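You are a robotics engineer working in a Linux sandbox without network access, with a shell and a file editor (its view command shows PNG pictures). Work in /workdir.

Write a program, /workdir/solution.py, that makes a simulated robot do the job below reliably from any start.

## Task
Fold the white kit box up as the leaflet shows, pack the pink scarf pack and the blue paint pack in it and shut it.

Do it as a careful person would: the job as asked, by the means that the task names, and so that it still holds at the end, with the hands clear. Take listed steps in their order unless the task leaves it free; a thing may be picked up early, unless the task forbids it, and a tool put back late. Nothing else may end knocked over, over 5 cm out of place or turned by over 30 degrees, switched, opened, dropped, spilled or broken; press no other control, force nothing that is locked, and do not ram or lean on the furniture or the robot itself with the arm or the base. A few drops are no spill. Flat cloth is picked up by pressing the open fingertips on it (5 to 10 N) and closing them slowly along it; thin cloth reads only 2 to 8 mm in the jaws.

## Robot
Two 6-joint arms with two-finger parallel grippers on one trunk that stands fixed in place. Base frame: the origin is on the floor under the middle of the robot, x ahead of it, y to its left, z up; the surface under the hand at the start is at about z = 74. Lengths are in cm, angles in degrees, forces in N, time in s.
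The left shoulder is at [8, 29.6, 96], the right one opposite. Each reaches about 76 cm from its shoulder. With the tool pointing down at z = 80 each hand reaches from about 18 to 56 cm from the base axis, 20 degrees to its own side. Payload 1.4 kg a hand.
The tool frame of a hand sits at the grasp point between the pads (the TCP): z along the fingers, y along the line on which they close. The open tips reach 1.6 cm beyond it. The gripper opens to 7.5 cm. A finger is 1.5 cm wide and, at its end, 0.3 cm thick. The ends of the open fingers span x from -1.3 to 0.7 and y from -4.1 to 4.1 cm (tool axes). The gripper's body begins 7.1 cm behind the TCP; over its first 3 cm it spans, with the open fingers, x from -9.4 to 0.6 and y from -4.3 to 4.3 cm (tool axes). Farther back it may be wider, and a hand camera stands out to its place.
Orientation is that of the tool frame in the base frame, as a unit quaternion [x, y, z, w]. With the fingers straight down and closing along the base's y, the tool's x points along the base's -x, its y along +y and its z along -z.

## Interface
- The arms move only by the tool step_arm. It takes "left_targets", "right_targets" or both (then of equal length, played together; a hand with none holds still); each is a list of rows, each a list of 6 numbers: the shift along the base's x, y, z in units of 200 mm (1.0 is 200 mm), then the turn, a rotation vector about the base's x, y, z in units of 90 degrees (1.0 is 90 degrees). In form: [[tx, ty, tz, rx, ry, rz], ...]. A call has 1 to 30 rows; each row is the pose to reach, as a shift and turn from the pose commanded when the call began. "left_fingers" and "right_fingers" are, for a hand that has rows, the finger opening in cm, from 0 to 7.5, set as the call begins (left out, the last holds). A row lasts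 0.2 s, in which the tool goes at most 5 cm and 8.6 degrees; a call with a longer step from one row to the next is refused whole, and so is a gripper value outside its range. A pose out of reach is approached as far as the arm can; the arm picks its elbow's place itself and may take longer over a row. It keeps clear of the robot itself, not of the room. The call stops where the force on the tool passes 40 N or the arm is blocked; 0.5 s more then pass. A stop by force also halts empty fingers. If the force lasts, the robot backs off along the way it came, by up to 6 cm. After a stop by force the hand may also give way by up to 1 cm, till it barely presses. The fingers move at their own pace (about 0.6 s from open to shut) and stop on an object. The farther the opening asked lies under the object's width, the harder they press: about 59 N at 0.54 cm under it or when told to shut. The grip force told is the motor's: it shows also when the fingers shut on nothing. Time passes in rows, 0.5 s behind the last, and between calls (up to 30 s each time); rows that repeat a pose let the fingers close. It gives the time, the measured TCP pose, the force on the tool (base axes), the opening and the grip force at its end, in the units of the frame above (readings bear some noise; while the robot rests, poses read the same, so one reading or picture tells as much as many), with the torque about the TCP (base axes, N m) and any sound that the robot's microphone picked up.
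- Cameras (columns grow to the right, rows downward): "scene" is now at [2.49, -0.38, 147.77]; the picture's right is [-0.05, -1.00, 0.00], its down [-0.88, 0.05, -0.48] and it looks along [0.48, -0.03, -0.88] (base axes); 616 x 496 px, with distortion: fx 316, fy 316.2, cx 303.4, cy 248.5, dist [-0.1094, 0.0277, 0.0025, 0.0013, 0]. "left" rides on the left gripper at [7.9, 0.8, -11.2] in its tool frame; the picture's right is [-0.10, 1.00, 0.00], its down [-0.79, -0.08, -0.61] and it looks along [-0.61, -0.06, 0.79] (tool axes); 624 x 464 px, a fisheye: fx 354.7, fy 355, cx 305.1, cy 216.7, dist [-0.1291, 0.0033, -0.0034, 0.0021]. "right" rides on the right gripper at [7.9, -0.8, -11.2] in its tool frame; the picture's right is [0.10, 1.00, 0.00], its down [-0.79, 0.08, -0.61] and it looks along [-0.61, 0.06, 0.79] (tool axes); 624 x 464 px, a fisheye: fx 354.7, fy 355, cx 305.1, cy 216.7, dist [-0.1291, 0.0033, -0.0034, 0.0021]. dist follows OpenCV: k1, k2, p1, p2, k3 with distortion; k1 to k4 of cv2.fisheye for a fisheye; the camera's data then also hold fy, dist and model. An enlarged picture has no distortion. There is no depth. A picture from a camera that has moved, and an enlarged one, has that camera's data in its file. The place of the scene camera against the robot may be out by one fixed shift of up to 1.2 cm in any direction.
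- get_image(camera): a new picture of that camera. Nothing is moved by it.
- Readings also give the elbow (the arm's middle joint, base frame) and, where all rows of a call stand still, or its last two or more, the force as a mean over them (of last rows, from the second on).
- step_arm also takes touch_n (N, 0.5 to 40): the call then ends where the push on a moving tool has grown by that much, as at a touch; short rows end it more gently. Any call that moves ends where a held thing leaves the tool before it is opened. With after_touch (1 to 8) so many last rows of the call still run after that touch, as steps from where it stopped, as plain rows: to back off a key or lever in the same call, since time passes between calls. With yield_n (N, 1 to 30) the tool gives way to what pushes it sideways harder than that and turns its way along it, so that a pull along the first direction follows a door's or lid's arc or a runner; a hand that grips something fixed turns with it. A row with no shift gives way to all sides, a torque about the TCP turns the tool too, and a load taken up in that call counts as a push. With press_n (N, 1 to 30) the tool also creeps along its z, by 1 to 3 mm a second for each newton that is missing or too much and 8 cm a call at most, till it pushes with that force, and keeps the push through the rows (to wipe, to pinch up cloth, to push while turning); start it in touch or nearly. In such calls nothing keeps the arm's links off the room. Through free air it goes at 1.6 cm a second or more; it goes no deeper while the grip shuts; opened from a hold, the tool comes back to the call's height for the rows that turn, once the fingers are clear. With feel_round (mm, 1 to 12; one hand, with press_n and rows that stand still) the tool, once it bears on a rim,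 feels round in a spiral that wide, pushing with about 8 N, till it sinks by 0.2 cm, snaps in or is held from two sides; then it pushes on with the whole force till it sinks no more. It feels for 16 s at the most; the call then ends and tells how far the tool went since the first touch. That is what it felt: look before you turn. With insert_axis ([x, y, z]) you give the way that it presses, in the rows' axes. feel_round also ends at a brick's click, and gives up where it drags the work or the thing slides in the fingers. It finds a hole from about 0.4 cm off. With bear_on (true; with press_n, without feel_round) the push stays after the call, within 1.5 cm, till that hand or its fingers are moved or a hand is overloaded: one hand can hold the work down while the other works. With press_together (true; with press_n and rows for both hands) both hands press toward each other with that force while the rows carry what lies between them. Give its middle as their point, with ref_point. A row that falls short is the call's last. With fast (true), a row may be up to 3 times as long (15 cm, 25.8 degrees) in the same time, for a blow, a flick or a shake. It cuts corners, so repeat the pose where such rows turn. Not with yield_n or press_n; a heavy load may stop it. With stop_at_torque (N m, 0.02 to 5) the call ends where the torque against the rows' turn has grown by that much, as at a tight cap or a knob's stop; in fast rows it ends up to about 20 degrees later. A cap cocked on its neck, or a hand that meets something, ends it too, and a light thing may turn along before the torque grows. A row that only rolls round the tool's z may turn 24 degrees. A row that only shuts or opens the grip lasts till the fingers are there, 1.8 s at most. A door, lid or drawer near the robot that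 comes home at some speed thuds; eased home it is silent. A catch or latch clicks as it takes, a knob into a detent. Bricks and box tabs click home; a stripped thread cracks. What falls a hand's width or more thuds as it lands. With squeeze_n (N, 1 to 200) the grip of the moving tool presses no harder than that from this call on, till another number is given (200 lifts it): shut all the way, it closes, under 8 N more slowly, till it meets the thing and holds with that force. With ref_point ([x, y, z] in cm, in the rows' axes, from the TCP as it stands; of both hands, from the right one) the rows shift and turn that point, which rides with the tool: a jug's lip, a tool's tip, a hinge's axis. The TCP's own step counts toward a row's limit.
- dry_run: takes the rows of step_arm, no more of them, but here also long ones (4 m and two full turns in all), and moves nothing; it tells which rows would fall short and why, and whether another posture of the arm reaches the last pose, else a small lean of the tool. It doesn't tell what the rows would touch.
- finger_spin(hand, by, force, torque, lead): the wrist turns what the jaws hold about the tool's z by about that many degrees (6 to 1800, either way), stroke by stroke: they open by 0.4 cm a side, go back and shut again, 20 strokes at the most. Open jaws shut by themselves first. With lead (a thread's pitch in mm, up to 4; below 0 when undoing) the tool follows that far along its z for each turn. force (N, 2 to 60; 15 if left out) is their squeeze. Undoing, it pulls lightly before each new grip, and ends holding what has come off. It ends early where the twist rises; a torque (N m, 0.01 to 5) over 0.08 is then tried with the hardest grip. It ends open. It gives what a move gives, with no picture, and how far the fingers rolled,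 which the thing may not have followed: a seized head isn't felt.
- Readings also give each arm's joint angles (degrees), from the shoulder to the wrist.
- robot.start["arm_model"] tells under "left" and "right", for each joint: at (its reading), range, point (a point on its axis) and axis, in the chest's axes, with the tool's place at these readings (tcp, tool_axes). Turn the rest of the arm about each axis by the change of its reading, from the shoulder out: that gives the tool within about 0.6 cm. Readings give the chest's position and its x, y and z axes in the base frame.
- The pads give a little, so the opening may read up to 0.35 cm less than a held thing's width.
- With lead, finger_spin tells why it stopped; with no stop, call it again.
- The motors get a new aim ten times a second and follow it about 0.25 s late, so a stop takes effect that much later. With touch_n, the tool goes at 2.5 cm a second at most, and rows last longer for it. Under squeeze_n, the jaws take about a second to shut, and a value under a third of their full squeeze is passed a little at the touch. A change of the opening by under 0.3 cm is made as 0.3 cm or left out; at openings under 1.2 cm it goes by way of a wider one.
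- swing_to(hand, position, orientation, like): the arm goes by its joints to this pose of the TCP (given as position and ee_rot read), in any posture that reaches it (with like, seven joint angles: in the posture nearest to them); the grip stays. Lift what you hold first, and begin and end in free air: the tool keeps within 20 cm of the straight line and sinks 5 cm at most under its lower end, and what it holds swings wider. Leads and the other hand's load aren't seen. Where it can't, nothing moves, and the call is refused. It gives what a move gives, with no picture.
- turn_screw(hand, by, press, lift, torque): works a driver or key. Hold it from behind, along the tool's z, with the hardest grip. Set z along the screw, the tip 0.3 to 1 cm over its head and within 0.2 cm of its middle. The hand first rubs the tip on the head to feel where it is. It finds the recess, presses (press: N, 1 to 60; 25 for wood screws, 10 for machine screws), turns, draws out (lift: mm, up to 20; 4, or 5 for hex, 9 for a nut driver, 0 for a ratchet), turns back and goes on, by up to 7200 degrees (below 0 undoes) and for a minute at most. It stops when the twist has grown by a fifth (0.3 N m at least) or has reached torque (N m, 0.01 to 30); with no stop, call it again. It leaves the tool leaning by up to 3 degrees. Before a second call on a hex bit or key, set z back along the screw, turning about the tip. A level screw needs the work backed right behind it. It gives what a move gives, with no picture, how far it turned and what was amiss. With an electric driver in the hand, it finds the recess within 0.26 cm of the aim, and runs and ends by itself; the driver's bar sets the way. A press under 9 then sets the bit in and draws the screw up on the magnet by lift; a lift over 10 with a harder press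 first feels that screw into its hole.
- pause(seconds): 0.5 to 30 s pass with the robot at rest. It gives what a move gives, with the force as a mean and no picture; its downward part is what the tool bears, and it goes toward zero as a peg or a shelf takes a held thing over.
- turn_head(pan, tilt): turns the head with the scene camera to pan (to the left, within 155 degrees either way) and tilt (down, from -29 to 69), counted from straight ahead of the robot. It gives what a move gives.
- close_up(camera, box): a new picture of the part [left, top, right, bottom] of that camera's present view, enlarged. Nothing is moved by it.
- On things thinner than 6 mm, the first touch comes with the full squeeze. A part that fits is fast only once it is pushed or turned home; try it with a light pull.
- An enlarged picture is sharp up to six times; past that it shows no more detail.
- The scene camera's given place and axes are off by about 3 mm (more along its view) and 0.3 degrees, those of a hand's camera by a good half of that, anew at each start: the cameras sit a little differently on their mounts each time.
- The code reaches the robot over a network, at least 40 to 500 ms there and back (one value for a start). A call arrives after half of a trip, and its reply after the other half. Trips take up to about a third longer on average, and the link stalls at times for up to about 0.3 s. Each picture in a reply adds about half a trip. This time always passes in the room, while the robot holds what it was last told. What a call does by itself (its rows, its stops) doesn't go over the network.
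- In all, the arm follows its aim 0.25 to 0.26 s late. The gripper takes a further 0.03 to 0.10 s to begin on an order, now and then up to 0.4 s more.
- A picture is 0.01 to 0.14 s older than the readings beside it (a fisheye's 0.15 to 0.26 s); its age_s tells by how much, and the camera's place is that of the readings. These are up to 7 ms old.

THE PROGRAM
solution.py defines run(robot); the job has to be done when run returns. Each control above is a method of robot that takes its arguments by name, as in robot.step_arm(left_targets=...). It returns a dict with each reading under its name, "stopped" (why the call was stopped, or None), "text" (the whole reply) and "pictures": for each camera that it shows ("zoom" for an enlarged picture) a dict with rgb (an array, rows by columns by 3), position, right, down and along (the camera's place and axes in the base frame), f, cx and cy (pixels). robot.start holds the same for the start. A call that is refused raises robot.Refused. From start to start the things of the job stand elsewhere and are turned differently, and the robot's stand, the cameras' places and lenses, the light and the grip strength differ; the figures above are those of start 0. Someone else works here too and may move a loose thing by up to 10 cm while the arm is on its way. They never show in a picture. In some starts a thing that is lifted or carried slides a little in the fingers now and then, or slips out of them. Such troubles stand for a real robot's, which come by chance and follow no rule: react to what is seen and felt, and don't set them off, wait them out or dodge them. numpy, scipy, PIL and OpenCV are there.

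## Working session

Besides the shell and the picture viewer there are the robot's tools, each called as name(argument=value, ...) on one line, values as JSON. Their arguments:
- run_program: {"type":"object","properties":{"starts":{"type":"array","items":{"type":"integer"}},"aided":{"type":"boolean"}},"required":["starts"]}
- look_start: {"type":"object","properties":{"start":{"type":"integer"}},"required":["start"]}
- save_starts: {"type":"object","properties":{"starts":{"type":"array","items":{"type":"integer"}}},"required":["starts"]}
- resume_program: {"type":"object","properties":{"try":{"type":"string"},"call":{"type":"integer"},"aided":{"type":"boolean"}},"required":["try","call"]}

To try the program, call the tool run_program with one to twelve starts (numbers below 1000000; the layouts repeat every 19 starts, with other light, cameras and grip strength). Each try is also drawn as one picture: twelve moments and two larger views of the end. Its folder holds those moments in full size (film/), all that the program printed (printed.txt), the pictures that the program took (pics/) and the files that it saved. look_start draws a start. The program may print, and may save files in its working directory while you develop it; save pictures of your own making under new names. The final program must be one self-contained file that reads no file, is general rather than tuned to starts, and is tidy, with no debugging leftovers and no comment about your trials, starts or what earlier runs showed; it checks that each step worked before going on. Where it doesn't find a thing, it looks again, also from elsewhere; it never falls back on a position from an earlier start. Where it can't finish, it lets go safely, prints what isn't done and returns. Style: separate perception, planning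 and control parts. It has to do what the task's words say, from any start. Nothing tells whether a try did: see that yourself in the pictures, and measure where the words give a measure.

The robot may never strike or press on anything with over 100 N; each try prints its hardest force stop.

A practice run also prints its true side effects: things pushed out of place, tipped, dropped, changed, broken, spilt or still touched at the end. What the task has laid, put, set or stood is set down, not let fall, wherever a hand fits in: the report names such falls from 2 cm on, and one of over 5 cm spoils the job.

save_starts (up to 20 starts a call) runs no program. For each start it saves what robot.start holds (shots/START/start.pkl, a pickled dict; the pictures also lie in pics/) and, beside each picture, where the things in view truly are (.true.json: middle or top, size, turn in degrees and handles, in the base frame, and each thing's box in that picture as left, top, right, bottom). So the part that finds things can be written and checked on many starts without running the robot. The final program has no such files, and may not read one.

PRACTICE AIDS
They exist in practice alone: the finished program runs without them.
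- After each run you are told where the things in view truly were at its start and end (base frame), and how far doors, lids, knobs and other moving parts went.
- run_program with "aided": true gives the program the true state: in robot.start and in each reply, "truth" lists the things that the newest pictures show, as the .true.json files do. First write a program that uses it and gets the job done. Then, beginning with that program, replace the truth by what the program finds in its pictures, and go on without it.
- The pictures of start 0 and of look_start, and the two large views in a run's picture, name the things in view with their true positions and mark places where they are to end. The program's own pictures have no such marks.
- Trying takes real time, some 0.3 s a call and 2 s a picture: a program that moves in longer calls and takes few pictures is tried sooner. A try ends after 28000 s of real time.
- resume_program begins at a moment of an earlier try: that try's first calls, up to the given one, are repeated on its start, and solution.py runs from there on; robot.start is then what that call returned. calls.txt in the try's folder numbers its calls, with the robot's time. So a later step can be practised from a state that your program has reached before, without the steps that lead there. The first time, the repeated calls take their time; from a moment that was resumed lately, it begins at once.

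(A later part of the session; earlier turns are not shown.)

```bash
cd /workdir; cat src/4_control.py
```

```text
# ====================================================================================== control

class Arms:
    """Moves the hands along true poses, allowing for the arms' errors and their softness."""

    def __init__(self, robot, scene):
        self.robot, self.scene, self.reading = robot, scene, robot.start
        self.command = {hand: self.read(hand) for hand in SIGN}
        self.parked, self.adrift = dict.fromkeys(SIGN, False), set()
        self.heard = ''

    def call(self, control, **arguments):
        reply = getattr(self.robot, control)(**arguments)
        if 'left_position' in reply:
            self.reading = reply
        self.heard += ' '.join(line for line in reply['text'].splitlines() if line.startswith('heard'))
        return reply

    def read(self, hand):
        return (np.array(self.reading[f'{hand}_position'], float),
                Rotation.from_quat(self.reading[f'{hand}_ee_rot']).as_matrix())

    def joints(self, hand):
        return inverse(hand, *self.read(hand))

    def opening(self, hand):
        return self.reading[f'{hand}_gripper_width']

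    def pose(self, hand):
        """Where the middle of the fingertips truly is."""
        tcp, axes = self.scene.errors[hand].true_pose(self.joints(hand))
        return Pose(tcp + axes @ TIP, axes)

    def aim(self, hand, pose):
        """The pose to command so that the hand takes this true pose and exerts its force."""
        q = self.scene.errors[hand].joints_for(pose.point - pose.axes @ pose.at, pose.axes)
        if joint_margin(q) < -3:
            raise Retry('a pose is out of reach')
        if pose.force is not None:
            q = q + np.degrees(jacobian(hand, q, pose.at) @ pose.force / JOINT_STIFFNESS)
        return forward(hand, np.clip(q, JOINT_MIN + .5, JOINT_MAX - .5))[:2]

    def rows(self, paths, step, swing):
        """Cuts the hands' paths into rows of at most so many cm and degrees."""
        paths = {hand: [self.command[hand]] + path for hand, path in paths.items()}
        rows = {hand: [] for hand in paths}
        for k in range(1, len(next(iter(paths.values())))):
            moves = {hand: (path[k][0] - path[k - 1][0], turn_vector(path[k][1] @ path[k - 1][1].T))
                     for hand, path in paths.items()}
            count = int(max(max(norm(shift) / step, norm(spin) / swing) for shift, spin in moves.values()) + .9999)
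            for (hand, (shift, spin)), share in itertools.product(moves.items(), np.linspace(0, 1, max(count, 1) + 1)[1:]):
                rows[hand].append((paths[hand][k - 1][0] + share * shift, turn(share * spin) @ paths[hand][k - 1][1]))
        return rows

    def play(self, paths, openings=None, step=4., swing=8., wait=0, **options):
        """Plays commanded poses for one or both hands; `wait` rows more let the fingers close."""
        rows = {hand: path + path[-1:] * wait for hand, path in self.rows(paths, step, swing).items()}
        fingers = {f'{hand}_fingers': float(np.clip(opening, 0, 7.5))
                   for hand, opening in (openings or {}).items() if opening is not None}
        self.parked.update(dict.fromkeys(paths, False))
        for first in range(0, len(next(iter(rows.values()))), 20):
            targets = {f'{hand}_targets': [
                np.r_[(tcp - self.command[hand][0]) / 20, turn_vector(axes @ self.command[hand][1].T) / 90].tolist()
                for tcp, axes in path[first:first + 20]] for hand, path in rows.items()}
            reply = self.call('step_arm', **targets, **fingers, **options)
            short = [hand for hand in rows if reply['stopped'] or f'{hand} hand out of reach' in reply['text']]
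            self.command.update({hand: self.read(hand) if hand in short else path[first:first + 20][-1]
                                 for hand, path in rows.items()})
            if short:
                self.adrift.update(short)
                return reply['stopped'] or 'out of reach'
        return None

    def move(self, paths, openings=None, frame=None, **options):
        """Moves hands along lists of true poses, given in a frame or else in the base frame."""
        paths = {hand: [self.aim(hand, in_world(frame, pose) if frame else pose) for pose in path]
                 for hand, path in paths.items()}
        stop = self.play(paths, openings, **options)
        for _ in range(2):
            if stop and 'left the' in stop and not self.scene.carried:
                lead = next(iter(paths))
                tcp, axes = self.command[lead]
                nearest = int(np.argmin([norm(p - tcp) + norm(turn_vector(a @ axes.T)) / 10 for p, a in paths[lead]]))
                stop = self.play({hand: path[nearest:] for hand, path in paths.items()}, openings, **options)
        if stop and (stop != 'out of reach' or any(
                norm(self.command[hand][0] - path[-1][0]) > 1.5 for hand, path in paths.items())):
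            raise Retry(stop)

    def grip(self, hand, opening, squeeze=200, wait=2):
        self.play({hand: [self.command[hand]]}, {hand: opening}, wait=wait, squeeze_n=squeeze)

    def relax(self, hand):
        """Stops pressing."""
        self.play({hand: [self.read(hand)]}, step=1)

    def travel(self, hand, pose, opening=None):
        """Takes a hand through free air to a true pose."""
        goal = inverse(hand, *self.aim(hand, pose))
        start = np.clip(inverse(hand, *self.command[hand]), JOINT_MIN, JOINT_MAX)
        other = balls(forward(OTHER[hand], self.joints(OTHER[hand])))
        width = self.opening(hand) if opening is None else opening
        path, room = self.scene.route(hand, start, goal, width, other, self.scene.carried)
        if room < -.3:
            raise Retry('no clear path')
        stop = self.play({hand: list(zip(*forward(hand, path)[:2]))}, {hand: opening}, step=4.8, swing=8.4)
        if stop and (stop != 'out of reach' or norm(self.command[hand][0] - forward(hand, goal).tcp) > 1.5):
            raise Retry(stop)

    def park(self, hand):
        """Parks a hand; after a stop, when the command is known only roughly, it is given anew as a whole pose."""
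        if not self.parked[hand]:
            self.travel(hand, PARK[hand])
            if hand in self.adrift:
                tcp, axes = self.command[hand]
                self.call('swing_to', hand=hand, position=tcp.tolist(),
                          orientation=Rotation.from_matrix(axes).as_quat().tolist())
                self.adrift.remove(hand)
            self.parked[hand] = True

    def withdraw(self, hand):
        """Lets go of whatever a hand touches, draws it back along its fingers and parks it."""
        if self.parked[hand]:
            return
        self.relax(hand)
        if .08 < self.opening(hand) < 6:
            self.grip(hand, self.opening(hand) + 1.5)
        for direction, distance in itertools.product((-self.pose(hand).axes[:, 2], Z), (8, 5, 3)):
            point, axes = self.pose(hand)[:2]
            if point[2] > TABLE + 8:
                break
            if self.scene.ease(hand, (point + distance * direction - axes @ TIP)[None], axes[None])[0] > 0:
                self.play({hand: [self.aim(hand, Pose(point + distance * direction, axes))]}, step=2)
        self.park(hand)


class Eyes:
    """Takes pictures and keeps the scene up to date."""
    HEAD_POSES = ((-8, 62), (-30, 58), (15, 58))

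    def __init__(self, arms):
        self.arms, self.scene = arms, arms.scene
        self.correction, self.white, self.wide = np.zeros(6), {}, None

    def view(self, picture, camera='scene'):
        if camera != 'scene':
            view = View(picture, white=self.white.get(camera))
        else:
            shadows = np.concatenate([arm_shadow(hand, self.arms.joints(hand)) for hand in SIGN])
            view = View(picture, shadows, self.white.get(camera))
            view.shift(self.correction, view.position)
        self.white.setdefault(camera, view.white)
        return view

    def whole(self):
        self.wide = self.view(self.arms.call('get_image', camera='scene')['pictures']['scene'])
        return self.wide

    def zoom(self, points, margin=3.):
        """An enlarged scene picture that holds these points."""
        points = points[points[:, 0] > min(CHEST_FRONT + 2, points[:, 0].max() - 5)]
        pixels = self.wide.project(np.r_[points + margin * heading(45) * 1.4, points - margin * heading(45) * 1.4])
        size = np.array(self.wide.table.shape[::-1])
        half = size / 2 * np.clip((np.ptp(pixels, axis=0) / size).max(), 1 / 6, 1)
        middle = np.clip((pixels.min(0) + pixels.max(0)) / 2, half, size - half)
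        window = [int(k) for k in np.r_[middle - half, middle + half]]
        return self.view(self.arms.call('close_up', camera='scene', box=window)['pictures']['zoom'])

    def from_hand(self, hand):
        """A picture from a hand's camera, placed where that camera truly is."""
        view = self.view(self.arms.call('get_image', camera=hand)['pictures'][hand], hand)
        (tcp, axes), error, true = self.arms.read(hand), self.scene.errors[hand], self.arms.pose(hand)
        true_tcp, true_axes = true.point + true.axes @ (error.camera_shift - TIP), true.axes @ error.camera_turn
        view.shift(np.r_[true_tcp - tcp, turn_vector(true_axes @ axes.T)], tcp)
        return view, true_tcp, true_axes

    def search_box(self, box, yaws, panels=None):
        """Seeks a box folded like this one all over the table, judging by these panels."""
        top = TopView(self.whole())
        table = self.scene.table or top.borders([])
        if table is None:
            return None
        fits = [fit_box(top.view, place, (), (2, 1.5, 1, .6), panels) for place in search_box(top, table, box, yaws)]
        shares = [match(top.view, fit, panels) for fit in fits]
        best = int(np.argmax([share * min(count, 150) for share, count in shares]))
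        return fits[best] if shares[best][0] > .35 and shares[best][1] > 40 else None

    def survey(self):
        """Finds the blank, the table, the leaflet and the packs, and the scene camera's own error."""
        scene = self.scene
        for pan, tilt in self.HEAD_POSES:
            self.arms.call('turn_head', pan=pan, tilt=tilt)
            scene.box = self.search_box(Box(0, 0, 0), range(-180, 180, 4))
            if scene.box:
                break
        else:
            raise Trouble('the blank was not found')
        view = self.zoom(scene.box.rim())
        for reaches in ((1, .6), (.4, .3), (.2, .2)):
            scene.box = fit_box(view, scene.box, reaches=reaches)
            motion, scene.box = fit_scene_camera(view, scene.box, self.correction, reaches[-1])
            self.correction = self.correction + motion
        self.look_round()

    def look_round(self):
        """Finds the table's borders, the leaflet and the packs that are not packed yet."""
        scene, top = self.scene, TopView(self.whole())
        if scene.table is None:
            scene.table = top.borders(scene.box.outlines())
        scene.leaflet = find_leaflet(top, scene.table, scene.box) or scene.leaflet
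        for name in set(PACK_SIZES) - set(scene.packed):
            scene.packs.pop(name, None)
            pack, _ = find_pack(top.view, name)
            if pack:
                scene.packs[name] = pack

    def calibrate(self, hand):
        """Learns an arm's errors from its camera's pictures of the blank."""
        arms, scene, sightings = self.arms, self.scene, []
        picture, (tcp, axes) = arms.call('get_image', camera=hand)['pictures'][hand], arms.read(hand)
        camera = (np.array(picture['position']) - tcp) @ axes, np.array(picture['along']) @ axes
        for pose in scene.viewpoints(hand, camera, 14):
            try:
                arms.travel(hand, pose, 7.5)
            except Retry:
                continue
            view, tcp, axes = self.from_hand(hand)
            sighting = sight_hand(view, scene.box, arms.joints(hand), tcp, axes, 3 if len(sightings) > 2 else 7.5)
            if sighting:
                sightings.append(sighting)
            if sighting and len(sightings) in (1, 3, 7):
                scene.errors[hand], _ = fit_arm(hand, sightings)
        arms.park(hand)
        if len(sightings) < 7:
            return False
        scene.errors[hand], misfits = fit_arm(hand, sightings)
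        return np.median(misfits) < 5

    def relocate(self, box, steady):
        """Finds the box's place by these panels, near where it was or else anywhere."""
        view = self.zoom(box.rim())
        found = fit_box(view, box, reaches=(1.5, 1, .6, .3), panels=steady)
        if match(view, found, steady)[0] > .6:
            return view, found
        for pan, tilt in self.HEAD_POSES[1:] + self.HEAD_POSES[:1]:
            other = self.search_box(box, np.arange(box.yaw - 60, box.yaw + 61, 4), steady)
            if other:
                view = self.zoom(other.rim())
                return view, fit_box(view, other, reaches=(.8, .5, .3), panels=steady)
            self.arms.call('turn_head', pan=pan, tilt=tilt)
        raise Trouble('the box was lost from sight')

    def look(self, box, doubts=()):
        """Measures the box, expected to be like this one; doubts are lists of angles among which to search."""
        scene = self.scene
        moved = {k for candidates in doubts for name in candidates[0] for k in carried_by(name)}
        view, box = self.relocate(box, [k for k in range(len(NAMES)) if k not in moved])
        for candidates in doubts:
            box = scan_creases(view, box, candidates)
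        free = [name for name in NAMES[1:] if not (scene.locked and name in LOCKED)]
        box = fit_box(view, box, free, (.4, .3, .2))
        for name in free:
            share, count = match(view, box, [NAMES.index(name)])
            if share < .3 and count > 10 and name not in ('wall top', 'inner wall'):
                box = fit_box(view, scan_creases(view, box, angles_of(name), margin=6), [name], (.3, .2))
        scene.box = box

    def check_box(self, hand):
        """Makes sure that the box is still where it was seen."""
        box = self.scene.box
        view = self.zoom(box.rim())
        if match(view, box)[1] < 60:
            view = self.from_hand(hand)[0]
        found = fit_box(view, box, reaches=(.5, .3))
        share, count = match(view, found)
        if count > 25 and (share < .45 or norm(found.rim() - box.rim()).mean() > .45):
            raise Retry('the box has been moved')

    def check_pack(self, hand, pack):
        """Makes sure that a pack under a hand is still where it was seen."""
        view = self.from_hand(hand)[0]
        points = pack.world(np.array(list(itertools.product((-.4, -.2, 0, .2, .4), (-.25, .25), (1,)))) * pack.size)
        points = points[view.sees(points)] + pack.floor * Z
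        if len(points) > 3 and sample(np.float32(pack_colour(view, pack.name)), view.project(points)).mean() < .55:
            raise Retry(f'the {pack.name} has been moved')

    def look_at_packs(self):
        """Finds the packs, and tells those that lie well in the box from those that are loose."""
        scene = self.scene
        for name in PACK_SIZES:
            for pan, tilt in self.HEAD_POSES[1:] + self.HEAD_POSES[:1]:
                pack, _ = find_pack(self.whole(), name)
                if pack:
                    break
                self.arms.call('turn_head', pan=pan, tilt=tilt)
            else:
                raise Trouble(f'the {name} was not found')
            inside = abs(scene.box.local(pack.origin)[:2]).max() < HALF_DEPTH
            pack = find_pack(self.zoom(pack.corners()), name, CARD * inside)[0] or pack
            stowed = Pack(name, *scene.box.local(pack.origin)[:2], pack.yaw - scene.box.yaw, pack.floor)
            scene.packs.pop(name, None)
            scene.packed.pop(name, None)
            if scene.locked and well_packed(stowed, slack=.6):
                scene.packed[name] = stowed
            else:
                scene.packs[name] = pack


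class Hand:
    """One hand at work in a frame."""

    def __init__(self, eyes, name, frame):
        self.eyes, self.arms, self.name, self.frame = eyes, eyes.arms, name, frame

    def opening(self):
        return self.arms.opening(self.name)

    def tip(self):
        return self.frame.local(self.arms.pose(self.name).point)

    def travel(self, pose, opening=None):
        self.arms.travel(self.name, in_world(self.frame, pose), opening)

    def approach(self, pose, opening):
        """Comes to a pose over the box and, unless the other hand holds it, looks whether the box is still there."""
        self.travel(pose, opening)
        if self.arms.parked[OTHER[self.name]]:
            self.eyes.check_box(self.name)

    def go(self, poses, opening=None, **options):
        self.arms.move({self.name: [poses] if isinstance(poses, Pose) else poses}, {self.name: opening},
                       self.frame, **options)

    def grip(self, opening, squeeze=200, wait=2):
        self.arms.grip(self.name, opening, squeeze, wait)

    def expect_grip(self, least, most):
        if not least <= self.opening() <= most:
            raise Retry(f'the {self.name} fingers read {self.opening():.2f} cm')

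    def dwell(self, seconds=8):
        """Holds a crease bent, so that it takes more of the bend."""
        self.arms.call('pause', seconds=seconds)

    def park(self):
        self.arms.park(self.name)
```

```bash
cd /workdir; sed -n 1,440p src/5_steps.py
```

```text
# ============================================================================= steps of the job

Progress = namedtuple('Progress', 'box locked packed')


def raised(pose, height):
    return pose._replace(point=pose.point + height * Z)


def drawn_back(pose, distance):
    return pose._replace(point=pose.point - distance * pose.axes[:, 2])


def pushing(pose, force):
    return pose._replace(force=force)


def centred(pose):
    """The same pose, with its force borne by both fingertips."""
    return Pose(pose.point + pose.axes @ (TIP - pose.at), pose.axes, pose.force)


def leaning(lean, flip, pitch):
    """Tool axes that close along u, with the fingers tipped toward u by lean."""
    return rot(-Y, lean) @ down(-90 * flip, pitch)


def spring_back(angle):
    """Where a crease comes to rest after it has been bent this far."""
    return .67 * angle - 11


def spare_box(ways, box, without=()):
    """Makes those ways dearer in which the hand would brush raised parts of the box."""
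    points = box.local(box.rim(1.2, without))
    for way in ways:
        tcp, axes = stacked(way.poses)
        way.cost += 12 * max(0, .5 - hand_gap(tcp + axes @ TIP, axes, way.opening, points).min())
    return ways


class Step:
    """A piece of the job: its ways, its motions, what should come of it and what has to be measured after it."""
    pack = helpers = None

    def outcome(self, progress):
        return progress._replace(box=progress.box.folded(self.folds(progress.box)))

    def folds(self, box):
        return {}

    def doubts(self, box):
        return []


class HeldStep(Step):
    """A step during which the other hand holds the blank down with its shut fingertips."""

    def helpers(self, scene, box, hand):
        ways, points = [], np.r_[box.rim(1.2), scene.loose_points()]
        angles = np.array(list(itertools.product((-15, 0, 15, 30, 42), range(-45, 46, 15), range(-105, 106, 30))))
        costs = .3 * (abs(angles[:, 0] - 10) + abs(angles[:, 1])) + .04 * abs(angles[:, 2])
        for spot in self.spots(box):
            point = np.r_[spot, CARD]
            tip = box.world(point)
            axes = down(atan(*(tip - shoulder(hand))[1::-1]), angles[:, 0], angles[:, 1]) @ rot(Z, angles[:, 2])
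            tips, near = np.tile(tip, (len(axes), 1)), points[norm(points - tip) < 18]
            gap = np.minimum(hand_gap(tips, axes, 0, near), hand_gap(tips + 3 * Z, axes, 0, near))
            usable = (gap > .5) & (scene.ease(hand, tips + 8 * Z - axes @ TIP, axes) > FAIR)
            ways += [Way(hand, [Pose(point, box.axes.T @ axes[k])], costs[k] + 8 * max(0, 1.5 - gap[k]), point)
                     for k in np.flatnonzero(usable)]
        return ways

    def perform(self, eyes, way):
        box, spot = eyes.scene.box, way.helper.poses[0]
        holder, hand = Hand(eyes, way.helper.hand, box), Hand(eyes, way.hand, box)
        holder.approach(raised(spot, 8), 0)
        holder.go([raised(spot, .8), raised(spot, -.25)], step=2)
        holder.go(Pose(holder.tip(), spot.axes, -12 * Z), step=1)
        self.work(hand, way, box)
        hand.park()
        holder.go([spot, raised(spot, 8)], step=2)


# -------------------------------------------------------------------- panels that lie on the table

class Straddle:
    """Poses of a hand whose fingers stand on both sides of a crease and close across it."""

    def __init__(self, hinge, away, length, flip, pitch, shift):
        self.length, self.flip, self.pitch, self.out, self.along = length, flip, pitch, heading(away), heading(away - 90)
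        self.origin, self.upright = np.r_[hinge, 0] - shift * flip * self.along, down(away - 90 * flip, pitch)
        self.corner = max(.7 * sin(pitch), -1.3 * sin(pitch))        # how far a tipped finger's corner hangs down

    def pose(self, out, up, roll=0., push=0., opening=0.):
        """The inner fingertip so far out from the crease and so high, the hand rolled inward and pushing down."""
        return Pose(self.origin + out * self.out + (up + self.corner) * Z, rot(self.along, roll) @ self.upright,
                    -push * Z, TIP - self.flip * opening / 2 * Y)

    def feet(self):
        return [self.origin - 2 * self.out, self.origin + (self.length + 1.5) * self.out]

    def seat(self, hand, angle, inset, squeeze, push):
        """Sets one fingertip inside the crease and draws the other along the table against the panel's edge."""
        span = self.length * cos(angle) + inset
        opening = min(7.4, span + 1)
        hand.approach(self.pose(-inset - .2, 7, opening=opening), opening)
        hand.go([self.pose(-inset - .2, 1, opening=opening), centred(self.pose(-inset - .2, .2, -1, push, opening))],
                step=2)
        hand.go(centred(self.pose(-inset, .2, -1, push, span + .1)), 0, squeeze_n=squeeze, wait=7)

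    def pinch(self, hand, angle, inset):
        """Takes a raised panel upright between the fingers; gives the fingertips' distance from the crease."""
        radius = max(self.length * (1 - sin(angle)), self.length / 2)
        if angle > 45:
            astride = self.pose(radius * cos(angle), radius * sin(angle))
            hand.approach(raised(astride, 5), 4.5)
            hand.go(astride, step=2)
            hand.go(self.pose(0, .2 + radius, 0, 2), 0, squeeze_n=50, wait=5)
        else:
            self.seat(hand, angle, inset, 10, 8)
            rise = radius / (1 - sin(angle))
            hand.go([self.pose(self.length / 2 * cos(a), .2 + rise * (sin(a) - sin(angle)), 0, 2)
                     for a in np.linspace(angle, 90, 4)[1:]], 0, squeeze_n=50, wait=3)
        hand.expect_grip(.1, .8)
        return radius


class CreaseStep(Step):
    """A step on the crease of a side, the inner wall, the flap or a wing."""
    LENGTHS = {'side': 4.98, 'wall': 4.83, 'flap': 4.17, 'wing': 4.17}
    SHIFTS = {'side': (0, -3, 3), 'wall': (1.8,), 'flap': (0, -3, 3), 'wing': (0, -1.5, 1.5)}

    def __init__(self, name):
        self.name, self.kind = name, name.split()[-1]

    def ways(self, scene, box):
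        ways, panel = [], PANELS[self.name]
        for flip, pitch, shift in itertools.product((1, -1), range(-15, 31, 5), self.SHIFTS[self.kind]):
            straddle = Straddle(panel.hinge, panel.away, self.LENGTHS[self.kind], flip, pitch, shift)
            ways += [Way(hand, self.key_poses(straddle), .6 * abs(pitch) + abs(shift), straddle.feet(), straddle=straddle)
                     for hand in SIGN]
        return spare_box(ways, box, carried_by('wall top' if self.kind == 'wall' else self.name))

    def angle(self, box):
        return curl(box) if self.kind == 'wall' else box[self.name]

    def doubts(self, box):
        return [front_angles([0], range(0, 90, 2)) if self.kind == 'wall' else angles_of(self.name)]


class Lift(CreaseStep):
    """Prises a panel off the table: the hand holds it by its edge and rolls over the inner fingertip."""
    ROLL, PUSH = 48, 18

    def __str__(self):
        return f'lift the {self.name}'

    def key_poses(self, straddle):
        return [straddle.pose(*place, opening=7.4) for place in ((-1.6, .2), (-1.6, 7), (-1.4, .2, self.ROLL))]

    def folds(self, box):
        return front_angles([0], [30])[0] if self.kind == 'wall' else {self.name: 30}

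    def perform(self, eyes, way):
        hand, straddle = Hand(eyes, way.hand, eyes.scene.box), way.straddle
        straddle.seat(hand, self.angle(hand.frame), 1.6 if self.kind == 'wall' else 1.4, 14, self.PUSH)
        opening = hand.opening()
        out = (hand.tip() - straddle.origin) @ straddle.out - opening / 2
        hand.go([straddle.pose(out, .2, roll, self.PUSH, opening - roll / 80) for roll in np.linspace(0, self.ROLL, 5)[1:]],
                step=10, swing=25, fast=True)
        hand.go(straddle.pose(out, .3, self.ROLL, 4, hand.opening()))
        hand.go(straddle.pose(out, .5, self.ROLL, 0, 7.4), 7.4, wait=1)
        hand.go([straddle.pose(out - .5, 3, .8 * self.ROLL, 0, 7.4), straddle.pose(out - 1, 7, 0, 0, 7.4)])


class Overfold(CreaseStep):
    """Pinches a lifted panel and bends it past upright, so that it springs back less."""

    def __init__(self, name, beyond):
        super().__init__(name)
        self.beyond = beyond

    def __str__(self):
        return f'fold the {self.name} up'

    def key_poses(self, straddle):
        return [straddle.pose(-.6, .2, opening=6), straddle.pose(-.6, 7, opening=6), self.arc(straddle, 2.5, self.beyond)]

    def arc(self, straddle, radius, roll):
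        return straddle.pose(-radius * sin(roll), CARD / 2 + radius * cos(roll), roll, 2)

    def folds(self, box):
        return {self.name: spring_back(90 + self.beyond)}

    def perform(self, eyes, way):
        hand, straddle = Hand(eyes, way.hand, eyes.scene.box), way.straddle
        radius = straddle.pinch(hand, self.angle(hand.frame), .4)
        arc = [self.arc(straddle, radius, roll) for roll in np.linspace(0, self.beyond, 8)]
        hand.go(arc)
        hand.dwell()
        hand.go(arc[::-1])
        hand.grip(2.5)
        hand.go(straddle.pose(.2, 8))


class FoldAstride(CreaseStep):
    """Bends a standing wing nearly flat onto the lid, with one fingertip holding the lid down."""
    INSET, RADIUS, PUSH, TOP = 4.6, 2.9, 18, 156

    def __str__(self):
        return f'fold the {self.name} in'

    def stance(self, straddle, angle):
        """Roll and opening with which the outer finger bears on the panel at this angle."""
        def across(radius, angle):
            return radius * heading(angle) + CARD / 2 * heading(angle - 90) + [self.INSET, -CARD / 2, 0]

        tip = across(self.RADIUS, max(angle, 122))
        roll = atan(tip[1], tip[0])
        if angle >= 122:
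            return roll, norm(tip)
        roll = np.interp(angle, (72, 122), (8, roll))
        return roll, across(straddle.length, angle) @ heading(roll)

    def key_poses(self, straddle):
        return [straddle.pose(-self.INSET, up, roll, 0, opening) for up, roll, opening in
                ((.25, 8, 7), (7, 4, 7), (.25, *self.stance(straddle, 135)))]

    def folds(self, box):
        return {self.name: 88}

    def perform(self, eyes, way):
        hand, straddle, start = Hand(eyes, way.hand, eyes.scene.box), way.straddle, self.angle(eyes.scene.box)
        roll, opening = self.stance(straddle, start)
        opening = min(7.4, opening + .8)
        hand.approach(straddle.pose(-self.INSET, 7, roll / 2, 0, opening), opening)
        hand.go([straddle.pose(-self.INSET, 1, roll, 0, opening), straddle.pose(-self.INSET, .25, roll, self.PUSH, opening)],
                step=2)
        for angle in np.linspace(start, self.TOP, int((self.TOP - start) / 12) + 2)[1:]:
            roll, opening = self.stance(straddle, angle)
            hand.go(straddle.pose(-self.INSET, .25, roll, self.PUSH, opening), opening - .1, squeeze_n=25)
        hand.dwell()
        for angle in np.linspace(self.TOP, spring_back(self.TOP), 4)[1:]:
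            roll, opening = self.stance(straddle, angle)
            hand.go(straddle.pose(-self.INSET, .25, roll, self.PUSH / 2, opening), opening + .3)
        hand.go(straddle.pose(-self.INSET, .5, roll, 0, opening + 1), opening + 1)
        hand.go(straddle.pose(-self.INSET, 7, roll / 2, 0, opening + 1))


# ----------------------------------------------------------------------------------------- ears

class FoldEar(HeldStep):
    """Pinches an ear of a raised side from above and swings it inward."""

    def __init__(self, name, top):
        self.name, self.top, self.side = name, top, PANELS[name].parent
        self.corner = np.array([PANELS[name].hinge[0], PANELS[self.side].hinge[1], CARD / 2])

    def __str__(self):
        return f'fold the {self.name} in'

    def pose(self, flip, pitch, angle, wall):
        (front, side, _), (radius, height) = np.sign(self.corner), (3.4, 2.4) if flip > 0 else (4.4, 2.8)
        lean, bearing = rot(X, side * (wall - 90)), 90 - 90 * front - front * side * angle
        return Pose(self.corner + lean @ (radius * heading(bearing) + height * Z), lean @ down(bearing + 90 - 90 * flip, pitch))

    def ways(self, scene, box):
        ways = []
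        for flip, pitch, lead in itertools.product((1, -1), (-15, 0, 15, 30), (0, 20, 40)):
            start = box[self.name] + lead
            if (flip > 0 or pitch >= 0) and start < self.top - 20:
                rest = max(spring_back(self.top) + 3, start)
                swing = [self.pose(flip, pitch, angle, box[self.side]) for angle in np.linspace(start, self.top, 4)]
                astride = swing[0]._replace(point=self.pose(flip, pitch, start - lead / 2, box[self.side]).point)
                poses = [astride, raised(astride, 4.5), *swing, raised(self.pose(flip, pitch, rest, box[self.side]), 4.5)]
                ways += [Way(hand, poses, .2 * abs(pitch) + .3 * lead + 4 * (flip < 0), opening=4,
                             flip=flip, pitch=pitch, lead=lead, rest=rest) for hand in SIGN]
        return ways

    def spots(self, box):
        spots = list(itertools.product((-1, 2), (-2, 2))) + list(itertools.product((-26, -21, -16), (-6, 0, 6)))
        if self.corner[0] < 0 and box['front wall'] + curl(box) < 5:
            spots += list(itertools.product((12, 16), (-6, 0, 6)))
        return [spot for spot in spots if norm(self.corner[:2] - spot) > 12]

    def folds(self, box):
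        return {self.name: spring_back(self.top)}

    def doubts(self, box):
        return [angles_of(self.name)]

    def work(self, hand, way, box):
        def pose(angle, straightened=0.):
            return self.pose(way.flip, way.pitch, angle, box[self.side] + (90 - box[self.side]) * min(straightened, 1))

        start = box[self.name] + way.lead
        hand.approach(way.poses[1], 4 + way.lead / 13)
        hand.go(way.poses[0], step=2)
        hand.go(pose(start), 0, squeeze_n=40, wait=6)
        hand.expect_grip(.1, .8)
        hand.go([pose(angle, angle / 90) for angle in np.linspace(start, self.top, 10)])
        hand.dwell(8 if self.top > 130 else 1)
        hand.go([pose(angle) for angle in np.linspace(self.top, way.rest, 5)])
        hand.grip(3)
        hand.go(raised(pose(way.rest), 4.5))


# ----------------------------------------------------------------------------------- front wall

def ridge(wall):
    """The middle of the front wall's upper crease."""
    return np.array([HALF_DEPTH, 0, CARD / 2]) + WALL * rising(wall)


class FrontStep(HeldStep):
    """A step on the front wall, with the base held down."""

    def spots(self, box):
        return list(itertools.product((-1, -3, -5), (-5, -2, 2, 5)))

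    def ways(self, scene, box):
        ways = []
        for flip, pitch in itertools.product((1, -1), range(-10, 26, 5)):
            straddle = Straddle(ridge(0)[:2], 0, 5.5, flip, pitch, 1.8)
            ways += [Way(hand, self.key_poses(straddle, box), .8 * abs(pitch), self.feet(straddle), straddle=straddle)
                     for hand in SIGN]
        return ways

    def pose(self, straddle, point, roll, force=None, opening=0.):
        return pushing(straddle.pose(point[0] - straddle.origin[0], point[2], roll, 0, opening), force)

    def doubts(self, box):
        return [front_angles(range(0, 96, 5), range(0, 186, 6))]


class RaiseFront(FrontStep):
    """Pinches the lifted inner wall and draws the front wall up by it."""

    def __str__(self):
        return 'raise the front wall'

    def feet(self, straddle):
        return straddle.feet()

    def lead(self, straddle, radius, wall, force=None):
        return self.pose(straddle, ridge(wall) + radius * rising(95), 5, force)

    def key_poses(self, straddle, box):
        return [straddle.pose(-.8, .2, opening=6.5), straddle.pose(-.8, 7, opening=6.5), self.lead(straddle, 2.7, 92),
                raised(self.lead(straddle, 2.7, 55), 4)]

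    def folds(self, box):
        return front_angles([40], [40])[0]

    def work(self, hand, way, box):
        radius = way.straddle.pinch(hand, curl(box), .6)
        hand.go([self.lead(way.straddle, radius, wall, -X * (wall > 50)) for wall in (20, 40, 60, 80, 92)], step=2)
        hand.dwell()
        hand.go([self.lead(way.straddle, radius, wall) for wall in (80, 67, 55)], step=2)
        hand.grip(4)
        hand.go(raised(self.lead(way.straddle, radius, 55), 4))


class RollFront(FrontStep):
    """Pushes the inner wall over and down with one finger, then squeezes it against the front wall."""
    OPENING, RADIUS, PUSH = 6, 4, 5

    def __str__(self):
        return 'roll the front wall over'

    def feet(self, straddle):
        return [np.zeros(3), HALF_DEPTH * X]

    def touch(self, straddle, wall, slope, effort=0., gap=0.):
        """The inner finger's back on the inner wall, which points this far round from u."""
        normal = rising(slope - 90)
        point = (ridge(wall) + WALL_TOP * rising(min(slope, wall + 90)) + (self.RADIUS - WALL_TOP) * rising(slope)
                 + (CARD / 2 + gap) * normal)
        force = np.interp(slope, (170, 225), (0, 3)) * rising(slope) - np.interp(slope, (110, 160), (2.5, self.PUSH)) * normal
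        return self.pose(straddle, point, np.interp(slope, (100, 170), (-18, 0)), effort * force, self.OPENING + .3)

    def key_poses(self, straddle, box):
        start = self.touch(straddle, box['front wall'], box['front wall'] + curl(box), gap=1.2)
        return [start, raised(start, 4), self.touch(straddle, 90, 180), self.touch(straddle, 90, 240),
                self.pose(straddle, np.array([7.8, 0, 9]), 0)]

    def folds(self, box):
        return front_angles([90], [180])[0]

    def work(self, hand, way, box):
        straddle, wall = way.straddle, box['front wall']
        slope = wall + curl(box)
        start, upright = self.touch(straddle, wall, slope, gap=1.2), min(slope + 92 - wall, 175)
        hand.approach(raised(start, 4), self.OPENING)
        hand.go([start, self.touch(straddle, wall, slope)], step=2)
        hand.go([self.touch(straddle, wall + (90 - wall) * k, slope + (upright - slope) * k, k) for k in (.3, .6, 1)], step=1.5)
        hand.go([self.touch(straddle, 90, a, 1) for a in np.linspace(upright, 180, 4)], step=1.5)
        hand.go([self.touch(straddle, 90, a, 1) for a in np.linspace(180, 240, 6)], step=1)
        for squeeze, push, wait in ((12, 4, 8), (30, 0, 3), (200, 0, 3), (200, 10, 3)):
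            grip = self.pose(straddle, np.array([7.8, 0, hand.tip()[2] - straddle.corner]), 0, -push * Z)
            hand.go(grip, 0, squeeze_n=squeeze, wait=wait)
        hand.go(pushing(grip, None), 3, wait=2)
        hand.go(self.pose(straddle, np.array([7.8, 0, 9]), 0))


class LockFront(Step):
    """Presses the top of the rolled front wall till its tabs click into the base."""

    def __str__(self):
        return "press the front wall's tabs home"

    def ways(self, scene, box):
        ways = []
        for hand, flip, pitch, v in itertools.product(SIGN, (1, -1), (-10, 0, 10, 20), (0, -2, 2)):
            top = Pose(np.array([7.55, v, 5.55]), leaning(0, flip, pitch))
            ways.append(Way(hand, [top, raised(top, 4)], .6 * abs(pitch) + abs(v), top.point, 0))
        return ways

    def outcome(self, progress):
        return progress._replace(box=progress.box.folded(LOCKED), locked=True)

    def doubts(self, box):
        return [front_angles(range(30, 96, 5), range(40, 186, 7))]

    def perform(self, eyes, way):
        hand, top = Hand(eyes, way.hand, eyes.scene.box), way.poses[0]
        hand.approach(raised(top, 4), 0)
        hand.go(top, step=1.5)
        for push in (5, 12, 20, 26):
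            hand.go(pushing(raised(top, -.2), -push * Z), step=1, wait=1)
        hand.go([top, raised(top, 4)], step=1.5)


# ---------------------------------------------------------------------------------------- packs

class PutPack(Step):
    """Takes a pack by its long sides and sets it down in the box."""
```

```bash
cd /workdir; sed -n 441,900p src/5_steps.py
```

```text
    SLOTS = ((-3.4, 0, 90), (2.8, 0, 90), (-.4, -3.3, 0), (-.4, 3.3, 0))
    HEIGHT = 6.5

    def __init__(self, name):
        self.pack = name

    def __str__(self):
        return f'pack the {self.pack}'

    def grasp(self, pack, flip, pitch, offset):
        return in_world(pack, Pose(offset * heading(flip) + (pack.floor + .45 + .7 * sin(abs(pitch))) * Z, down(flip, pitch)))

    def grasps(self, scene, box):
        """The grasps (hand, flip, pitch, offset) with which the pack can be taken where it lies."""
        pack, grasps = scene.packs[self.pack], []
        points = np.r_[box.rim(1.), scene.loose_points(self.pack)]
        for hand, *grasp in itertools.product(SIGN, (0, 180), range(-10, 36, 5), (0, -2.5, 2.5)):
            pose = self.grasp(pack, *grasp)
            tcp, axes = stacked([pose, raised(pose, self.HEIGHT)])
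            if scene.ease(hand, tcp, axes).min() > 5 and hand_gap(pose.point, pose.axes, pack.size[1] + 1.6, points) > .2:
                grasps.append((hand, *grasp))
        return grasps

    def ways(self, scene, box):
        ways, others = [], [pack for name, pack in scene.packed.items() if name != self.pack]
        points = np.concatenate([box.local(box.rim(1.))] + [pack.rim() - TABLE * Z for pack in others])
        opening = PACK_SIZES[self.pack][1] + 1.1
        for (hand, flip, pitch, offset), (u, v, yaw), half_turn in itertools.product(
                self.grasps(scene, scene.box), self.SLOTS, (0, 180)):
            slot = Pack(self.pack, u, v, yaw + half_turn, CARD)
            pose = raised(self.grasp(slot, flip, pitch, offset), -TABLE)
            if all(packs_apart(slot, other) for other in others) and hand_gap(pose.point, pose.axes, opening, points) > .2:
                ways.append(Way(hand, [pose, raised(pose, self.HEIGHT)], .25 * abs(pitch) + 2 * abs(offset), slot.origin,
                                opening, grasp=(flip, pitch, offset)))
        return ways

    def outcome(self, progress):
        return progress._replace(packed=progress.packed | {self.pack})

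    def perform(self, eyes, way):
        scene, table = eyes.scene, Placed(0, 0, 0)
        pack, hand = scene.packs[self.pack], Hand(eyes, way.hand, table)
        grasp, width = raised(self.grasp(pack, *way.grasp), -TABLE), pack.size[1]
        hand.travel(raised(grasp, self.HEIGHT), 7.4 if pack.floor == 0 else width + 1.6)
        eyes.check_pack(way.hand, pack)
        hand.go(grasp, step=2)
        hand.go(grasp, 0, squeeze_n=10, wait=7)
        hand.expect_grip(width - .8, width + .5)
        scene.carried = pack
        try:
            hand.go(raised(grasp, self.HEIGHT), step=2)
            hand.frame = scene.box
            hand.approach(way.poses[1], None)
            hand.expect_grip(width - .8, width + .5)
            hand.go(way.poses[0], step=1.5)
        except Retry:
            if hand.opening() > width - .8:
                hand.frame = table
                hand.travel(raised(grasp, self.HEIGHT))
                hand.go(grasp, step=1.5)
            raise
        finally:
            scene.carried = None
        hand.grip(way.opening)
        hand.go(raised(way.poses[0], self.HEIGHT), step=2)


class DrawPack(Step):
    """Draws a pack that cannot be grasped to a better place, with shut fingertips pressed on it."""

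    def __init__(self, name):
        self.pack = name

    def __str__(self):
        return f'draw the {self.pack} nearer'

    def ways(self, scene, box):
        return []


# ------------------------------------------------------------------------------------------ lid

def on_lid(wall, lid, along, inside=0.):
    """The point so far along the lid from its crease and so far in from its middle plane."""
    slope = 180 - wall - lid
    return (np.array([-HALF_DEPTH, 0, CARD / 2]) + WALL * rising(180 - wall) + along * rising(slope)
            + inside * rising(slope - 90))


class Fork:
    """Poses of a hand astride the locked front wall; leaning outward, its inner finger is a ramp for the flap."""

    def __init__(self, flip, pitch, v):
        self.flip, self.pitch, self.v = flip, pitch, v

    def clamp(self, force=None):
        return Pose(np.array([7.81, self.v, 3.4]), leaning(0, self.flip, self.pitch), force)

    def opening(self, lean):
        return (1.05 + .9 * sin(lean)) / cos(lean)

    def ramp(self, lean, force=None):
        axes = leaning(-lean, self.flip, self.pitch)
        return Pose(np.array([7.35, self.v, 5.36]) - .9 * rising(90 - lean), axes, force,
                    TIP - self.flip * self.opening(lean) / 2 * Y)

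    def take(self, hand):
        hand.approach(raised(self.clamp(), 5), 3.2)
        hand.go(self.clamp(), step=2)
        hand.grip(0, 50, 6)
        hand.expect_grip(.5, 1.4)
        hand.go(self.clamp(-6 * Z), step=1)


class LidStep(Step):
    """A step on the lid, with the other hand on the front wall."""

    def ways(self, scene, box):
        return [Way(hand, self.key_poses(box, flip, pitch, v), .5 * abs(pitch) + .5 * abs(v), self.feet(v), 1,
                    flip=flip, pitch=pitch, v=v)
                for hand, flip, pitch, v in itertools.product(SIGN, (1, -1), (-10, 0, 10, 20, 30), (0, -3, 3))]

    def helpers(self, scene, box, hand):
        forks = [Fork(*setting) for setting in itertools.product((1, -1), (-10, 0, 10, 20), (0, -2, 2, -4, 4))]
        ways = [Way(hand, self.fork_poses(fork), .7 * abs(fork.pitch) + .5 * abs(fork.v), 8 * X, 2, fork=fork) for fork in forks]
        return spare_box(ways, box, carried_by('front wall') + carried_by('back wall') + FRONT_EARS)

    def doubts(self, box):
        return [[{'back wall': wall, 'lid': lid} for wall in range(0, 96, 5) for lid in range(-4, 97, 5)], angles_of('flap')]


class RaiseLid(LidStep):
    """Lifts the lid by its flap, so that a finger fits behind it."""
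    TOP = 66

    def __str__(self):
        return 'raise the lid'

    def feet(self, v):
        return [np.zeros(3)]

    def carry(self, flip, pitch, v, angle, pull=0.):
        axes = leaning(-.22 * angle, flip, pitch)
        return Pose(on_lid(.6 * angle, .4 * angle, LID) + v * Y - 1.5 * axes[:, 2], axes, pull * rising(180 - .9 * angle))

    def key_poses(self, box, flip, pitch, v):
        poses = [self.carry(flip, pitch, v, angle) for angle in (0, 24, self.TOP)]
        return [poses[0], raised(poses[0], 5), raised(poses[1], 5), poses[2]]

    def fork_poses(self, fork):
        return [raised(fork.clamp(), 5)] + [fork.clamp()] * 3

    def folds(self, box):
        return {'back wall': 14, 'lid': 2}

    def perform(self, eyes, way):
        box, fork = eyes.scene.box, way.helper.fork
        holder, hand = Hand(eyes, way.helper.hand, box), Hand(eyes, way.hand, box)

        def carry(angle, pull=0.):
            return self.carry(way.flip, way.pitch, way.v, angle, pull)

        start = box['back wall'] + box['lid']
        astride = Pose(on_lid(box['back wall'], box['lid'], LID) + [-.65, way.v, 1.55], carry(0).axes)
        fork.take(holder)
        hand.approach(raised(astride, 5.3), 4)
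        hand.go(astride, step=2)
        hand.go(carry(start), 0, squeeze_n=30, wait=6)
        hand.expect_grip(.1, .8)
        hand.go([carry(angle, 3) for angle in np.linspace(start, self.TOP, 7)[1:]], step=2)
        hand.dwell()
        hand.go([carry(angle) for angle in np.linspace(self.TOP, 24, 5)[1:]], step=2)
        hand.grip(3)
        hand.go(drawn_back(carry(24), 5), step=2)
        hand.park()
        holder.go(fork.clamp(), 3, wait=2)
        holder.go(raised(fork.clamp(), 5))


class ShutLid(LidStep):
    """Swings the lid over from behind, while the other hand guides the flap in behind the front wall."""
    SWING = ((52, 18), (60, 22), (68, 24), (78, 26), (88, 28), (90, 30))

    def __str__(self):
        return 'shut the lid'

    def feet(self, v):
        return [np.zeros(3), 7 * X]

    def hook(self, flip, pitch, v, wall, lid, lean, depth, gap=0.):
        """Shut fingers laid behind the lid's far crease, reaching so deep past it."""
        axes = leaning(lean, flip, pitch)
        return Pose(on_lid(wall, lid, LID + .1, -.1) + v * Y + depth * rising(lean - 90) - (.7 + gap) * rising(lean), axes)

    def push(self, flip, pitch, v, wall, lid, force=0.):
        return Pose(on_lid(wall, lid, 11, -.35) + v * Y, leaning(28, flip, pitch), force * rising(90 - wall - lid))

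    def key_poses(self, box, flip, pitch, v):
        wall, lid = box['back wall'], box['lid']
        return ([self.hook(flip, pitch, v, wall, lid, 12, depth, 2) for depth in (-6, 3.2)]
                + [self.hook(flip, pitch, v, 44, 14, 28, 4.2)]
                + [self.push(flip, pitch, v, *angles) for angles in ((68, 24), (90, 30), (90, 63), (90, 79), (90, 90))])

    def fork_poses(self, fork):
        return ([raised(fork.clamp(), 5)] + [fork.clamp()] * 4
                + [fork.ramp(45), fork.ramp(17), drawn_back(fork.ramp(24), 7)])

    def folds(self, box):
        return {'back wall': 89, 'lid': 92, 'flap': 88}

    def perform(self, eyes, way):
        box, fork, stance = eyes.scene.box, way.helper.fork, (way.flip, way.pitch, way.v)
        guide, hand = Hand(eyes, way.helper.hand, box), Hand(eyes, way.hand, box)

        def together(lid, force, pose, opening=None, **options):
            eyes.arms.move({hand.name: [self.push(*stance, 90, lid, force)], guide.name: [pose]}, {guide.name: opening},
                           box, swing=4, **options)

        wall, lid = box['back wall'], box['lid']
        fork.take(guide)
        hand.approach(self.hook(*stance, wall, lid, 12, -6, 2), 0)
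        hand.go(self.hook(*stance, wall, lid, 12, 3.2, 2), step=2.5)
        hand.go(self.hook(*stance, wall, lid, 20, 3.2), step=1)
        hand.go([self.hook(*stance, wall + (44 - wall) * k, lid + (14 - lid) * k, 20 + 8 * k, 3.2 + k)
                 for k in (.25, .5, .75, 1)], step=1.5)
        hand.go([self.push(*stance, *angles, 1.3) for angles in self.SWING], step=1.5)
        guide.go(fork.clamp(), 1.5, wait=2)
        guide.go([fork.ramp(lean, -X) for lean in (10, 25)], fork.opening(25), step=1.5, swing=5)
        guide.go(fork.ramp(45, -X), fork.opening(45), step=1.5, swing=5)
        hand.go([self.push(*stance, 90, lid, 2) for lid in (40, 50, 62)], step=1.5)
        for lid, force, lean in ((63, 2, 30), (65, 2, 15), (72, 4, 17), (79, 4, 24)):
            together(lid, force, fork.ramp(lean, -3 * X), fork.opening(lean), step=1, wait=1, squeeze_n=10)
        together(84, 5, drawn_back(fork.ramp(24), 2.5), step=.5)
        guide.go(drawn_back(fork.ramp(24), 7))
        hand.go(self.push(*stance, 90, 90, 10), step=1)
        hand.dwell()
        hand.go([self.push(*stance, 90, 90), raised(self.push(*stance, 90, 90), 6)], step=1)


# ------------------------------------------------------------------------------ sliding the box

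class Slide(Step):
    """Slides the box to a place where the hands reach what comes next."""

    def __str__(self):
        return 'slide the box'

    def ways(self, scene, box):
        grips = []
        for (side, sign), u, yaw, pitch in itertools.product(SIDES.items(), (-4, 0, 4), (0, 180), (-15, 0, 15, 30)):
            lean = rot(X, sign * (box[f'{side} side'] - 90))
            if box[f'{side} side'] > 60:
                grips.append((Pose(np.array([u, sign * HALF_WIDTH, CARD / 2]) + 2.8 * lean[:, 2], lean @ down(yaw, pitch)),
                              .2 * abs(pitch) + .4 * abs(u), 3.5))
        if scene.locked:
            grips += [(Fork(flip, pitch, v).clamp(), .2 * abs(pitch) + .4 * abs(v), 3.5)
                      for flip, pitch, v in itertools.product((1, -1), (-15, 0, 15, 30), (-3, 0, 3))]
        ways = [Way(hand, [pose, raised(pose, 5)], cost, opening=opening) for pose, cost, opening in grips for hand in SIGN]
        if not scene.packed:
            presses = [Way(hand, [pose, raised(pose, 7)], 12 + .3 * abs(pitch), pose.point, 7.4)
                       for hand, u, yaw, pitch in itertools.product(SIGN, (-4, 0), range(0, 360, 30), (0, 15))
                       for pose in [Pose(np.array([u, 0, CARD]), down(yaw, pitch))]]
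            ways += [way for way in spare_box(presses, box) if way.cost < 17]
        return ways

    def way_to(self, scene, grips, place, least):
        """The best of these grips that can be kept all the way to the place."""
        box = scene.box
        path = np.linspace([box.x, box.y, box.yaw], place, 7)
        for grip, ease in zip(grips, scene.rate(grips, path).min(0)):
            tcp, axes = stacked([in_world(box.at(*stop), grip.poses[0]) for stop in path])
            if (ease >= least and abs(np.diff(scene.joints(grip.hand, tcp, axes), axis=0)).max() < 60
                    and hand_gap(tcp + axes @ TIP, axes, grip.opening, scene.loose_points()).min() > 1):
                grip.path = path
                return grip
        return None

    def perform(self, eyes, way):
        scene, grip, pressed = eyes.scene, way.poses[0], way.opening > 7
        hand, stops = Hand(eyes, way.hand, scene.box), [scene.box.at(*stop) for stop in way.path]
        hand.approach(way.poses[1], way.opening)
        hand.go(grip, step=2)
        if pressed:
            hand.go(pushing(grip, -8 * Z), step=1)
            drag = 2.5 * unit(stops[-1].world(grip.point) - stops[0].world(grip.point))
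            path = [pushing(in_world(stop, grip), drag - 8 * Z) for stop in stops]
        else:
            hand.grip(0, 40, 6)
            hand.expect_grip(.1, 1.4)
            path = [in_world(stop, raised(grip, .2)) for stop in stops]
        hand.frame = scene.box = stops[-1]
        eyes.arms.move({way.hand: path}, step=1.5, swing=3)
        hand.go(grip, step=1)
        hand.grip(way.opening)
        hand.go(way.poses[1])


# ====================================================================================== the job

def due_steps(progress):
    """The steps that may be done next, in the leaflet's order; none when the box is packed and shut."""
    box = progress.box

    def first_of(*stages):
        return next((steps for steps in stages if steps), [])

    def stand(name, least, beyond):
        return [] if box[name] >= least else [Lift(name) if box[name] < 26 else Overfold(name, beyond)]

    def ears(end, least):
        names = [f'{side} {end} ear' for side in SIDES]
        return [FoldEar(name, 114 if box[name] < 45 else 150) for name in names if box[name] < least]

    def wing(name):
        return stand(name, 55, 32) or [FoldAstride(name)] * int(box[name] < 83)

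    if not progress.locked:
        if box['front wall'] + curl(box) > 245:
            return [LockFront()]
        if box['front wall'] > 22:
            return [RollFront()]
        upright = 72 if max(box[name] for name in NAMES if name.endswith('ear')) < 30 else 58
        return first_of([step for side in SIDES for step in stand(f'{side} side', upright, 54)],
                        ears('front', 45) + ears('back', 84),
                        [Lift('inner wall')] * int(curl(box) < 23),
                        ears('front', 84), [RaiseFront()])
    if box['back wall'] > 83 and box['back wall'] + box['lid'] > 174:
        return []
    if on_lid(box['back wall'], box['lid'], LID)[2] > 3.5 and len(progress.packed) == len(PACK_SIZES):
        return [ShutLid()]
    return first_of(ears('back', 84), [PutPack(name) for name in PACK_SIZES if name not in progress.packed],
                    stand('flap', 52, 32) + wing('right wing') + wing('left wing'), [RaiseLid()])


class Job:
    """Looks, chooses the next step, does it and looks again, till the box is shut."""
    TRIES = 9

    def __init__(self, robot):
        self.robot, self.scene = robot, Scene()
        self.arms = Arms(robot, self.scene)
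        self.eyes = Eyes(self.arms)
        self.tries, self.last = Counter(), None

    def progress(self):
        return Progress(self.scene.box, self.scene.locked, frozenset(self.scene.packed))

    def agenda(self, step):
        """This step and those that should follow, each with the box as it should be by then."""
        progress, agenda = self.progress(), []
        while step and len(agenda) < 12:
            agenda.append((step, progress.box))
            progress = step.outcome(progress)
            step = next(iter(due_steps(progress)), None)
        return agenda

    def plan(self, steps):
        """One of these steps with a way of doing it, or else a slide of the box that allows one."""
        scene, slide = self.scene, Slide()
        options = [(GOOD, False), (GOOD, True), (FAIR, False), (FAIR, True)]
        if isinstance(self.last, Slide):
            options[1:3] = options[2:0:-1]
        for (least, sliding), step in itertools.product(options, steps):
            way = scene.better_place(self.agenda(step), slide, least) if sliding else scene.choose(step, scene.box, least)
            if way:
                return slide if sliding else step, way
        raise Trouble(f'no way was found to {steps[0]}')

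    def clear_hands(self):
        """Takes both hands off the work, the higher one first."""
        hands = sorted(SIGN, key=lambda hand: -self.arms.pose(hand).point[2])
        for hand in hands * 2:
            try:
                self.arms.withdraw(hand)
            except (Retry, self.robot.Refused):
                continue
        return all(self.arms.parked.values())

    def prepare(self):
        for hand in SIGN:
            self.arms.park(hand)
        self.eyes.survey()
        for hand in SIGN:
            for _ in range(3):
                before = self.scene.box
                calibrated = self.eyes.calibrate(hand)
                self.eyes.look(before)
                if calibrated and norm(self.scene.box.rim() - before.rim()).max() < .5:
                    break
            else:
                raise Trouble(f'the {hand} arm could not be calibrated')

    def attempt(self, step, way):
        """Does a step and measures what came of it."""
        scene, folds = self.scene, {}
        try:
            step.perform(self.eyes, way)
            folds = step.outcome(self.progress()).box.angles
            for hand in SIGN:
                self.arms.park(hand)
        except (Retry, self.robot.Refused) as reason:
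            print(f'{step}: {reason}; looking again')
            if not self.clear_hands():
                raise Trouble('the hands could not be drawn back') from reason
        if isinstance(step, LockFront) and self.arms.heard.count('click') >= 2:
            scene.locked = True
            self.eyes.look(scene.box.folded(LOCKED))
        else:
            self.eyes.look(scene.box.folded(folds), step.doubts(scene.box))

    def finish(self):
        while True:
            steps = due_steps(self.progress())
            if not steps:
                return
            if steps[0].pack or (self.last and self.last.pack):
                self.eyes.look_at_packs()
                steps = due_steps(self.progress())
            step, way = self.plan(steps)
            self.tries[str(step)] += 1
            if self.tries[str(step)] > self.TRIES * (1 + isinstance(step, Slide)):
                raise Trouble(f'could not {step}')
            self.attempt(step, way)
            self.last = step


def run(robot):
    job = Job(robot)
    try:
        job.prepare()
        job.finish()
        print('The box is folded, packed and shut.')
    except (Trouble, Retry, robot.Refused) as trouble:
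        job.clear_hands()
        left = [str(step) for step, _ in job.agenda(due_steps(job.progress())[0])] if job.scene.box else ['the whole job']
        print(f'Stopped: {trouble}. Not done: {", ".join(left)}.')
```

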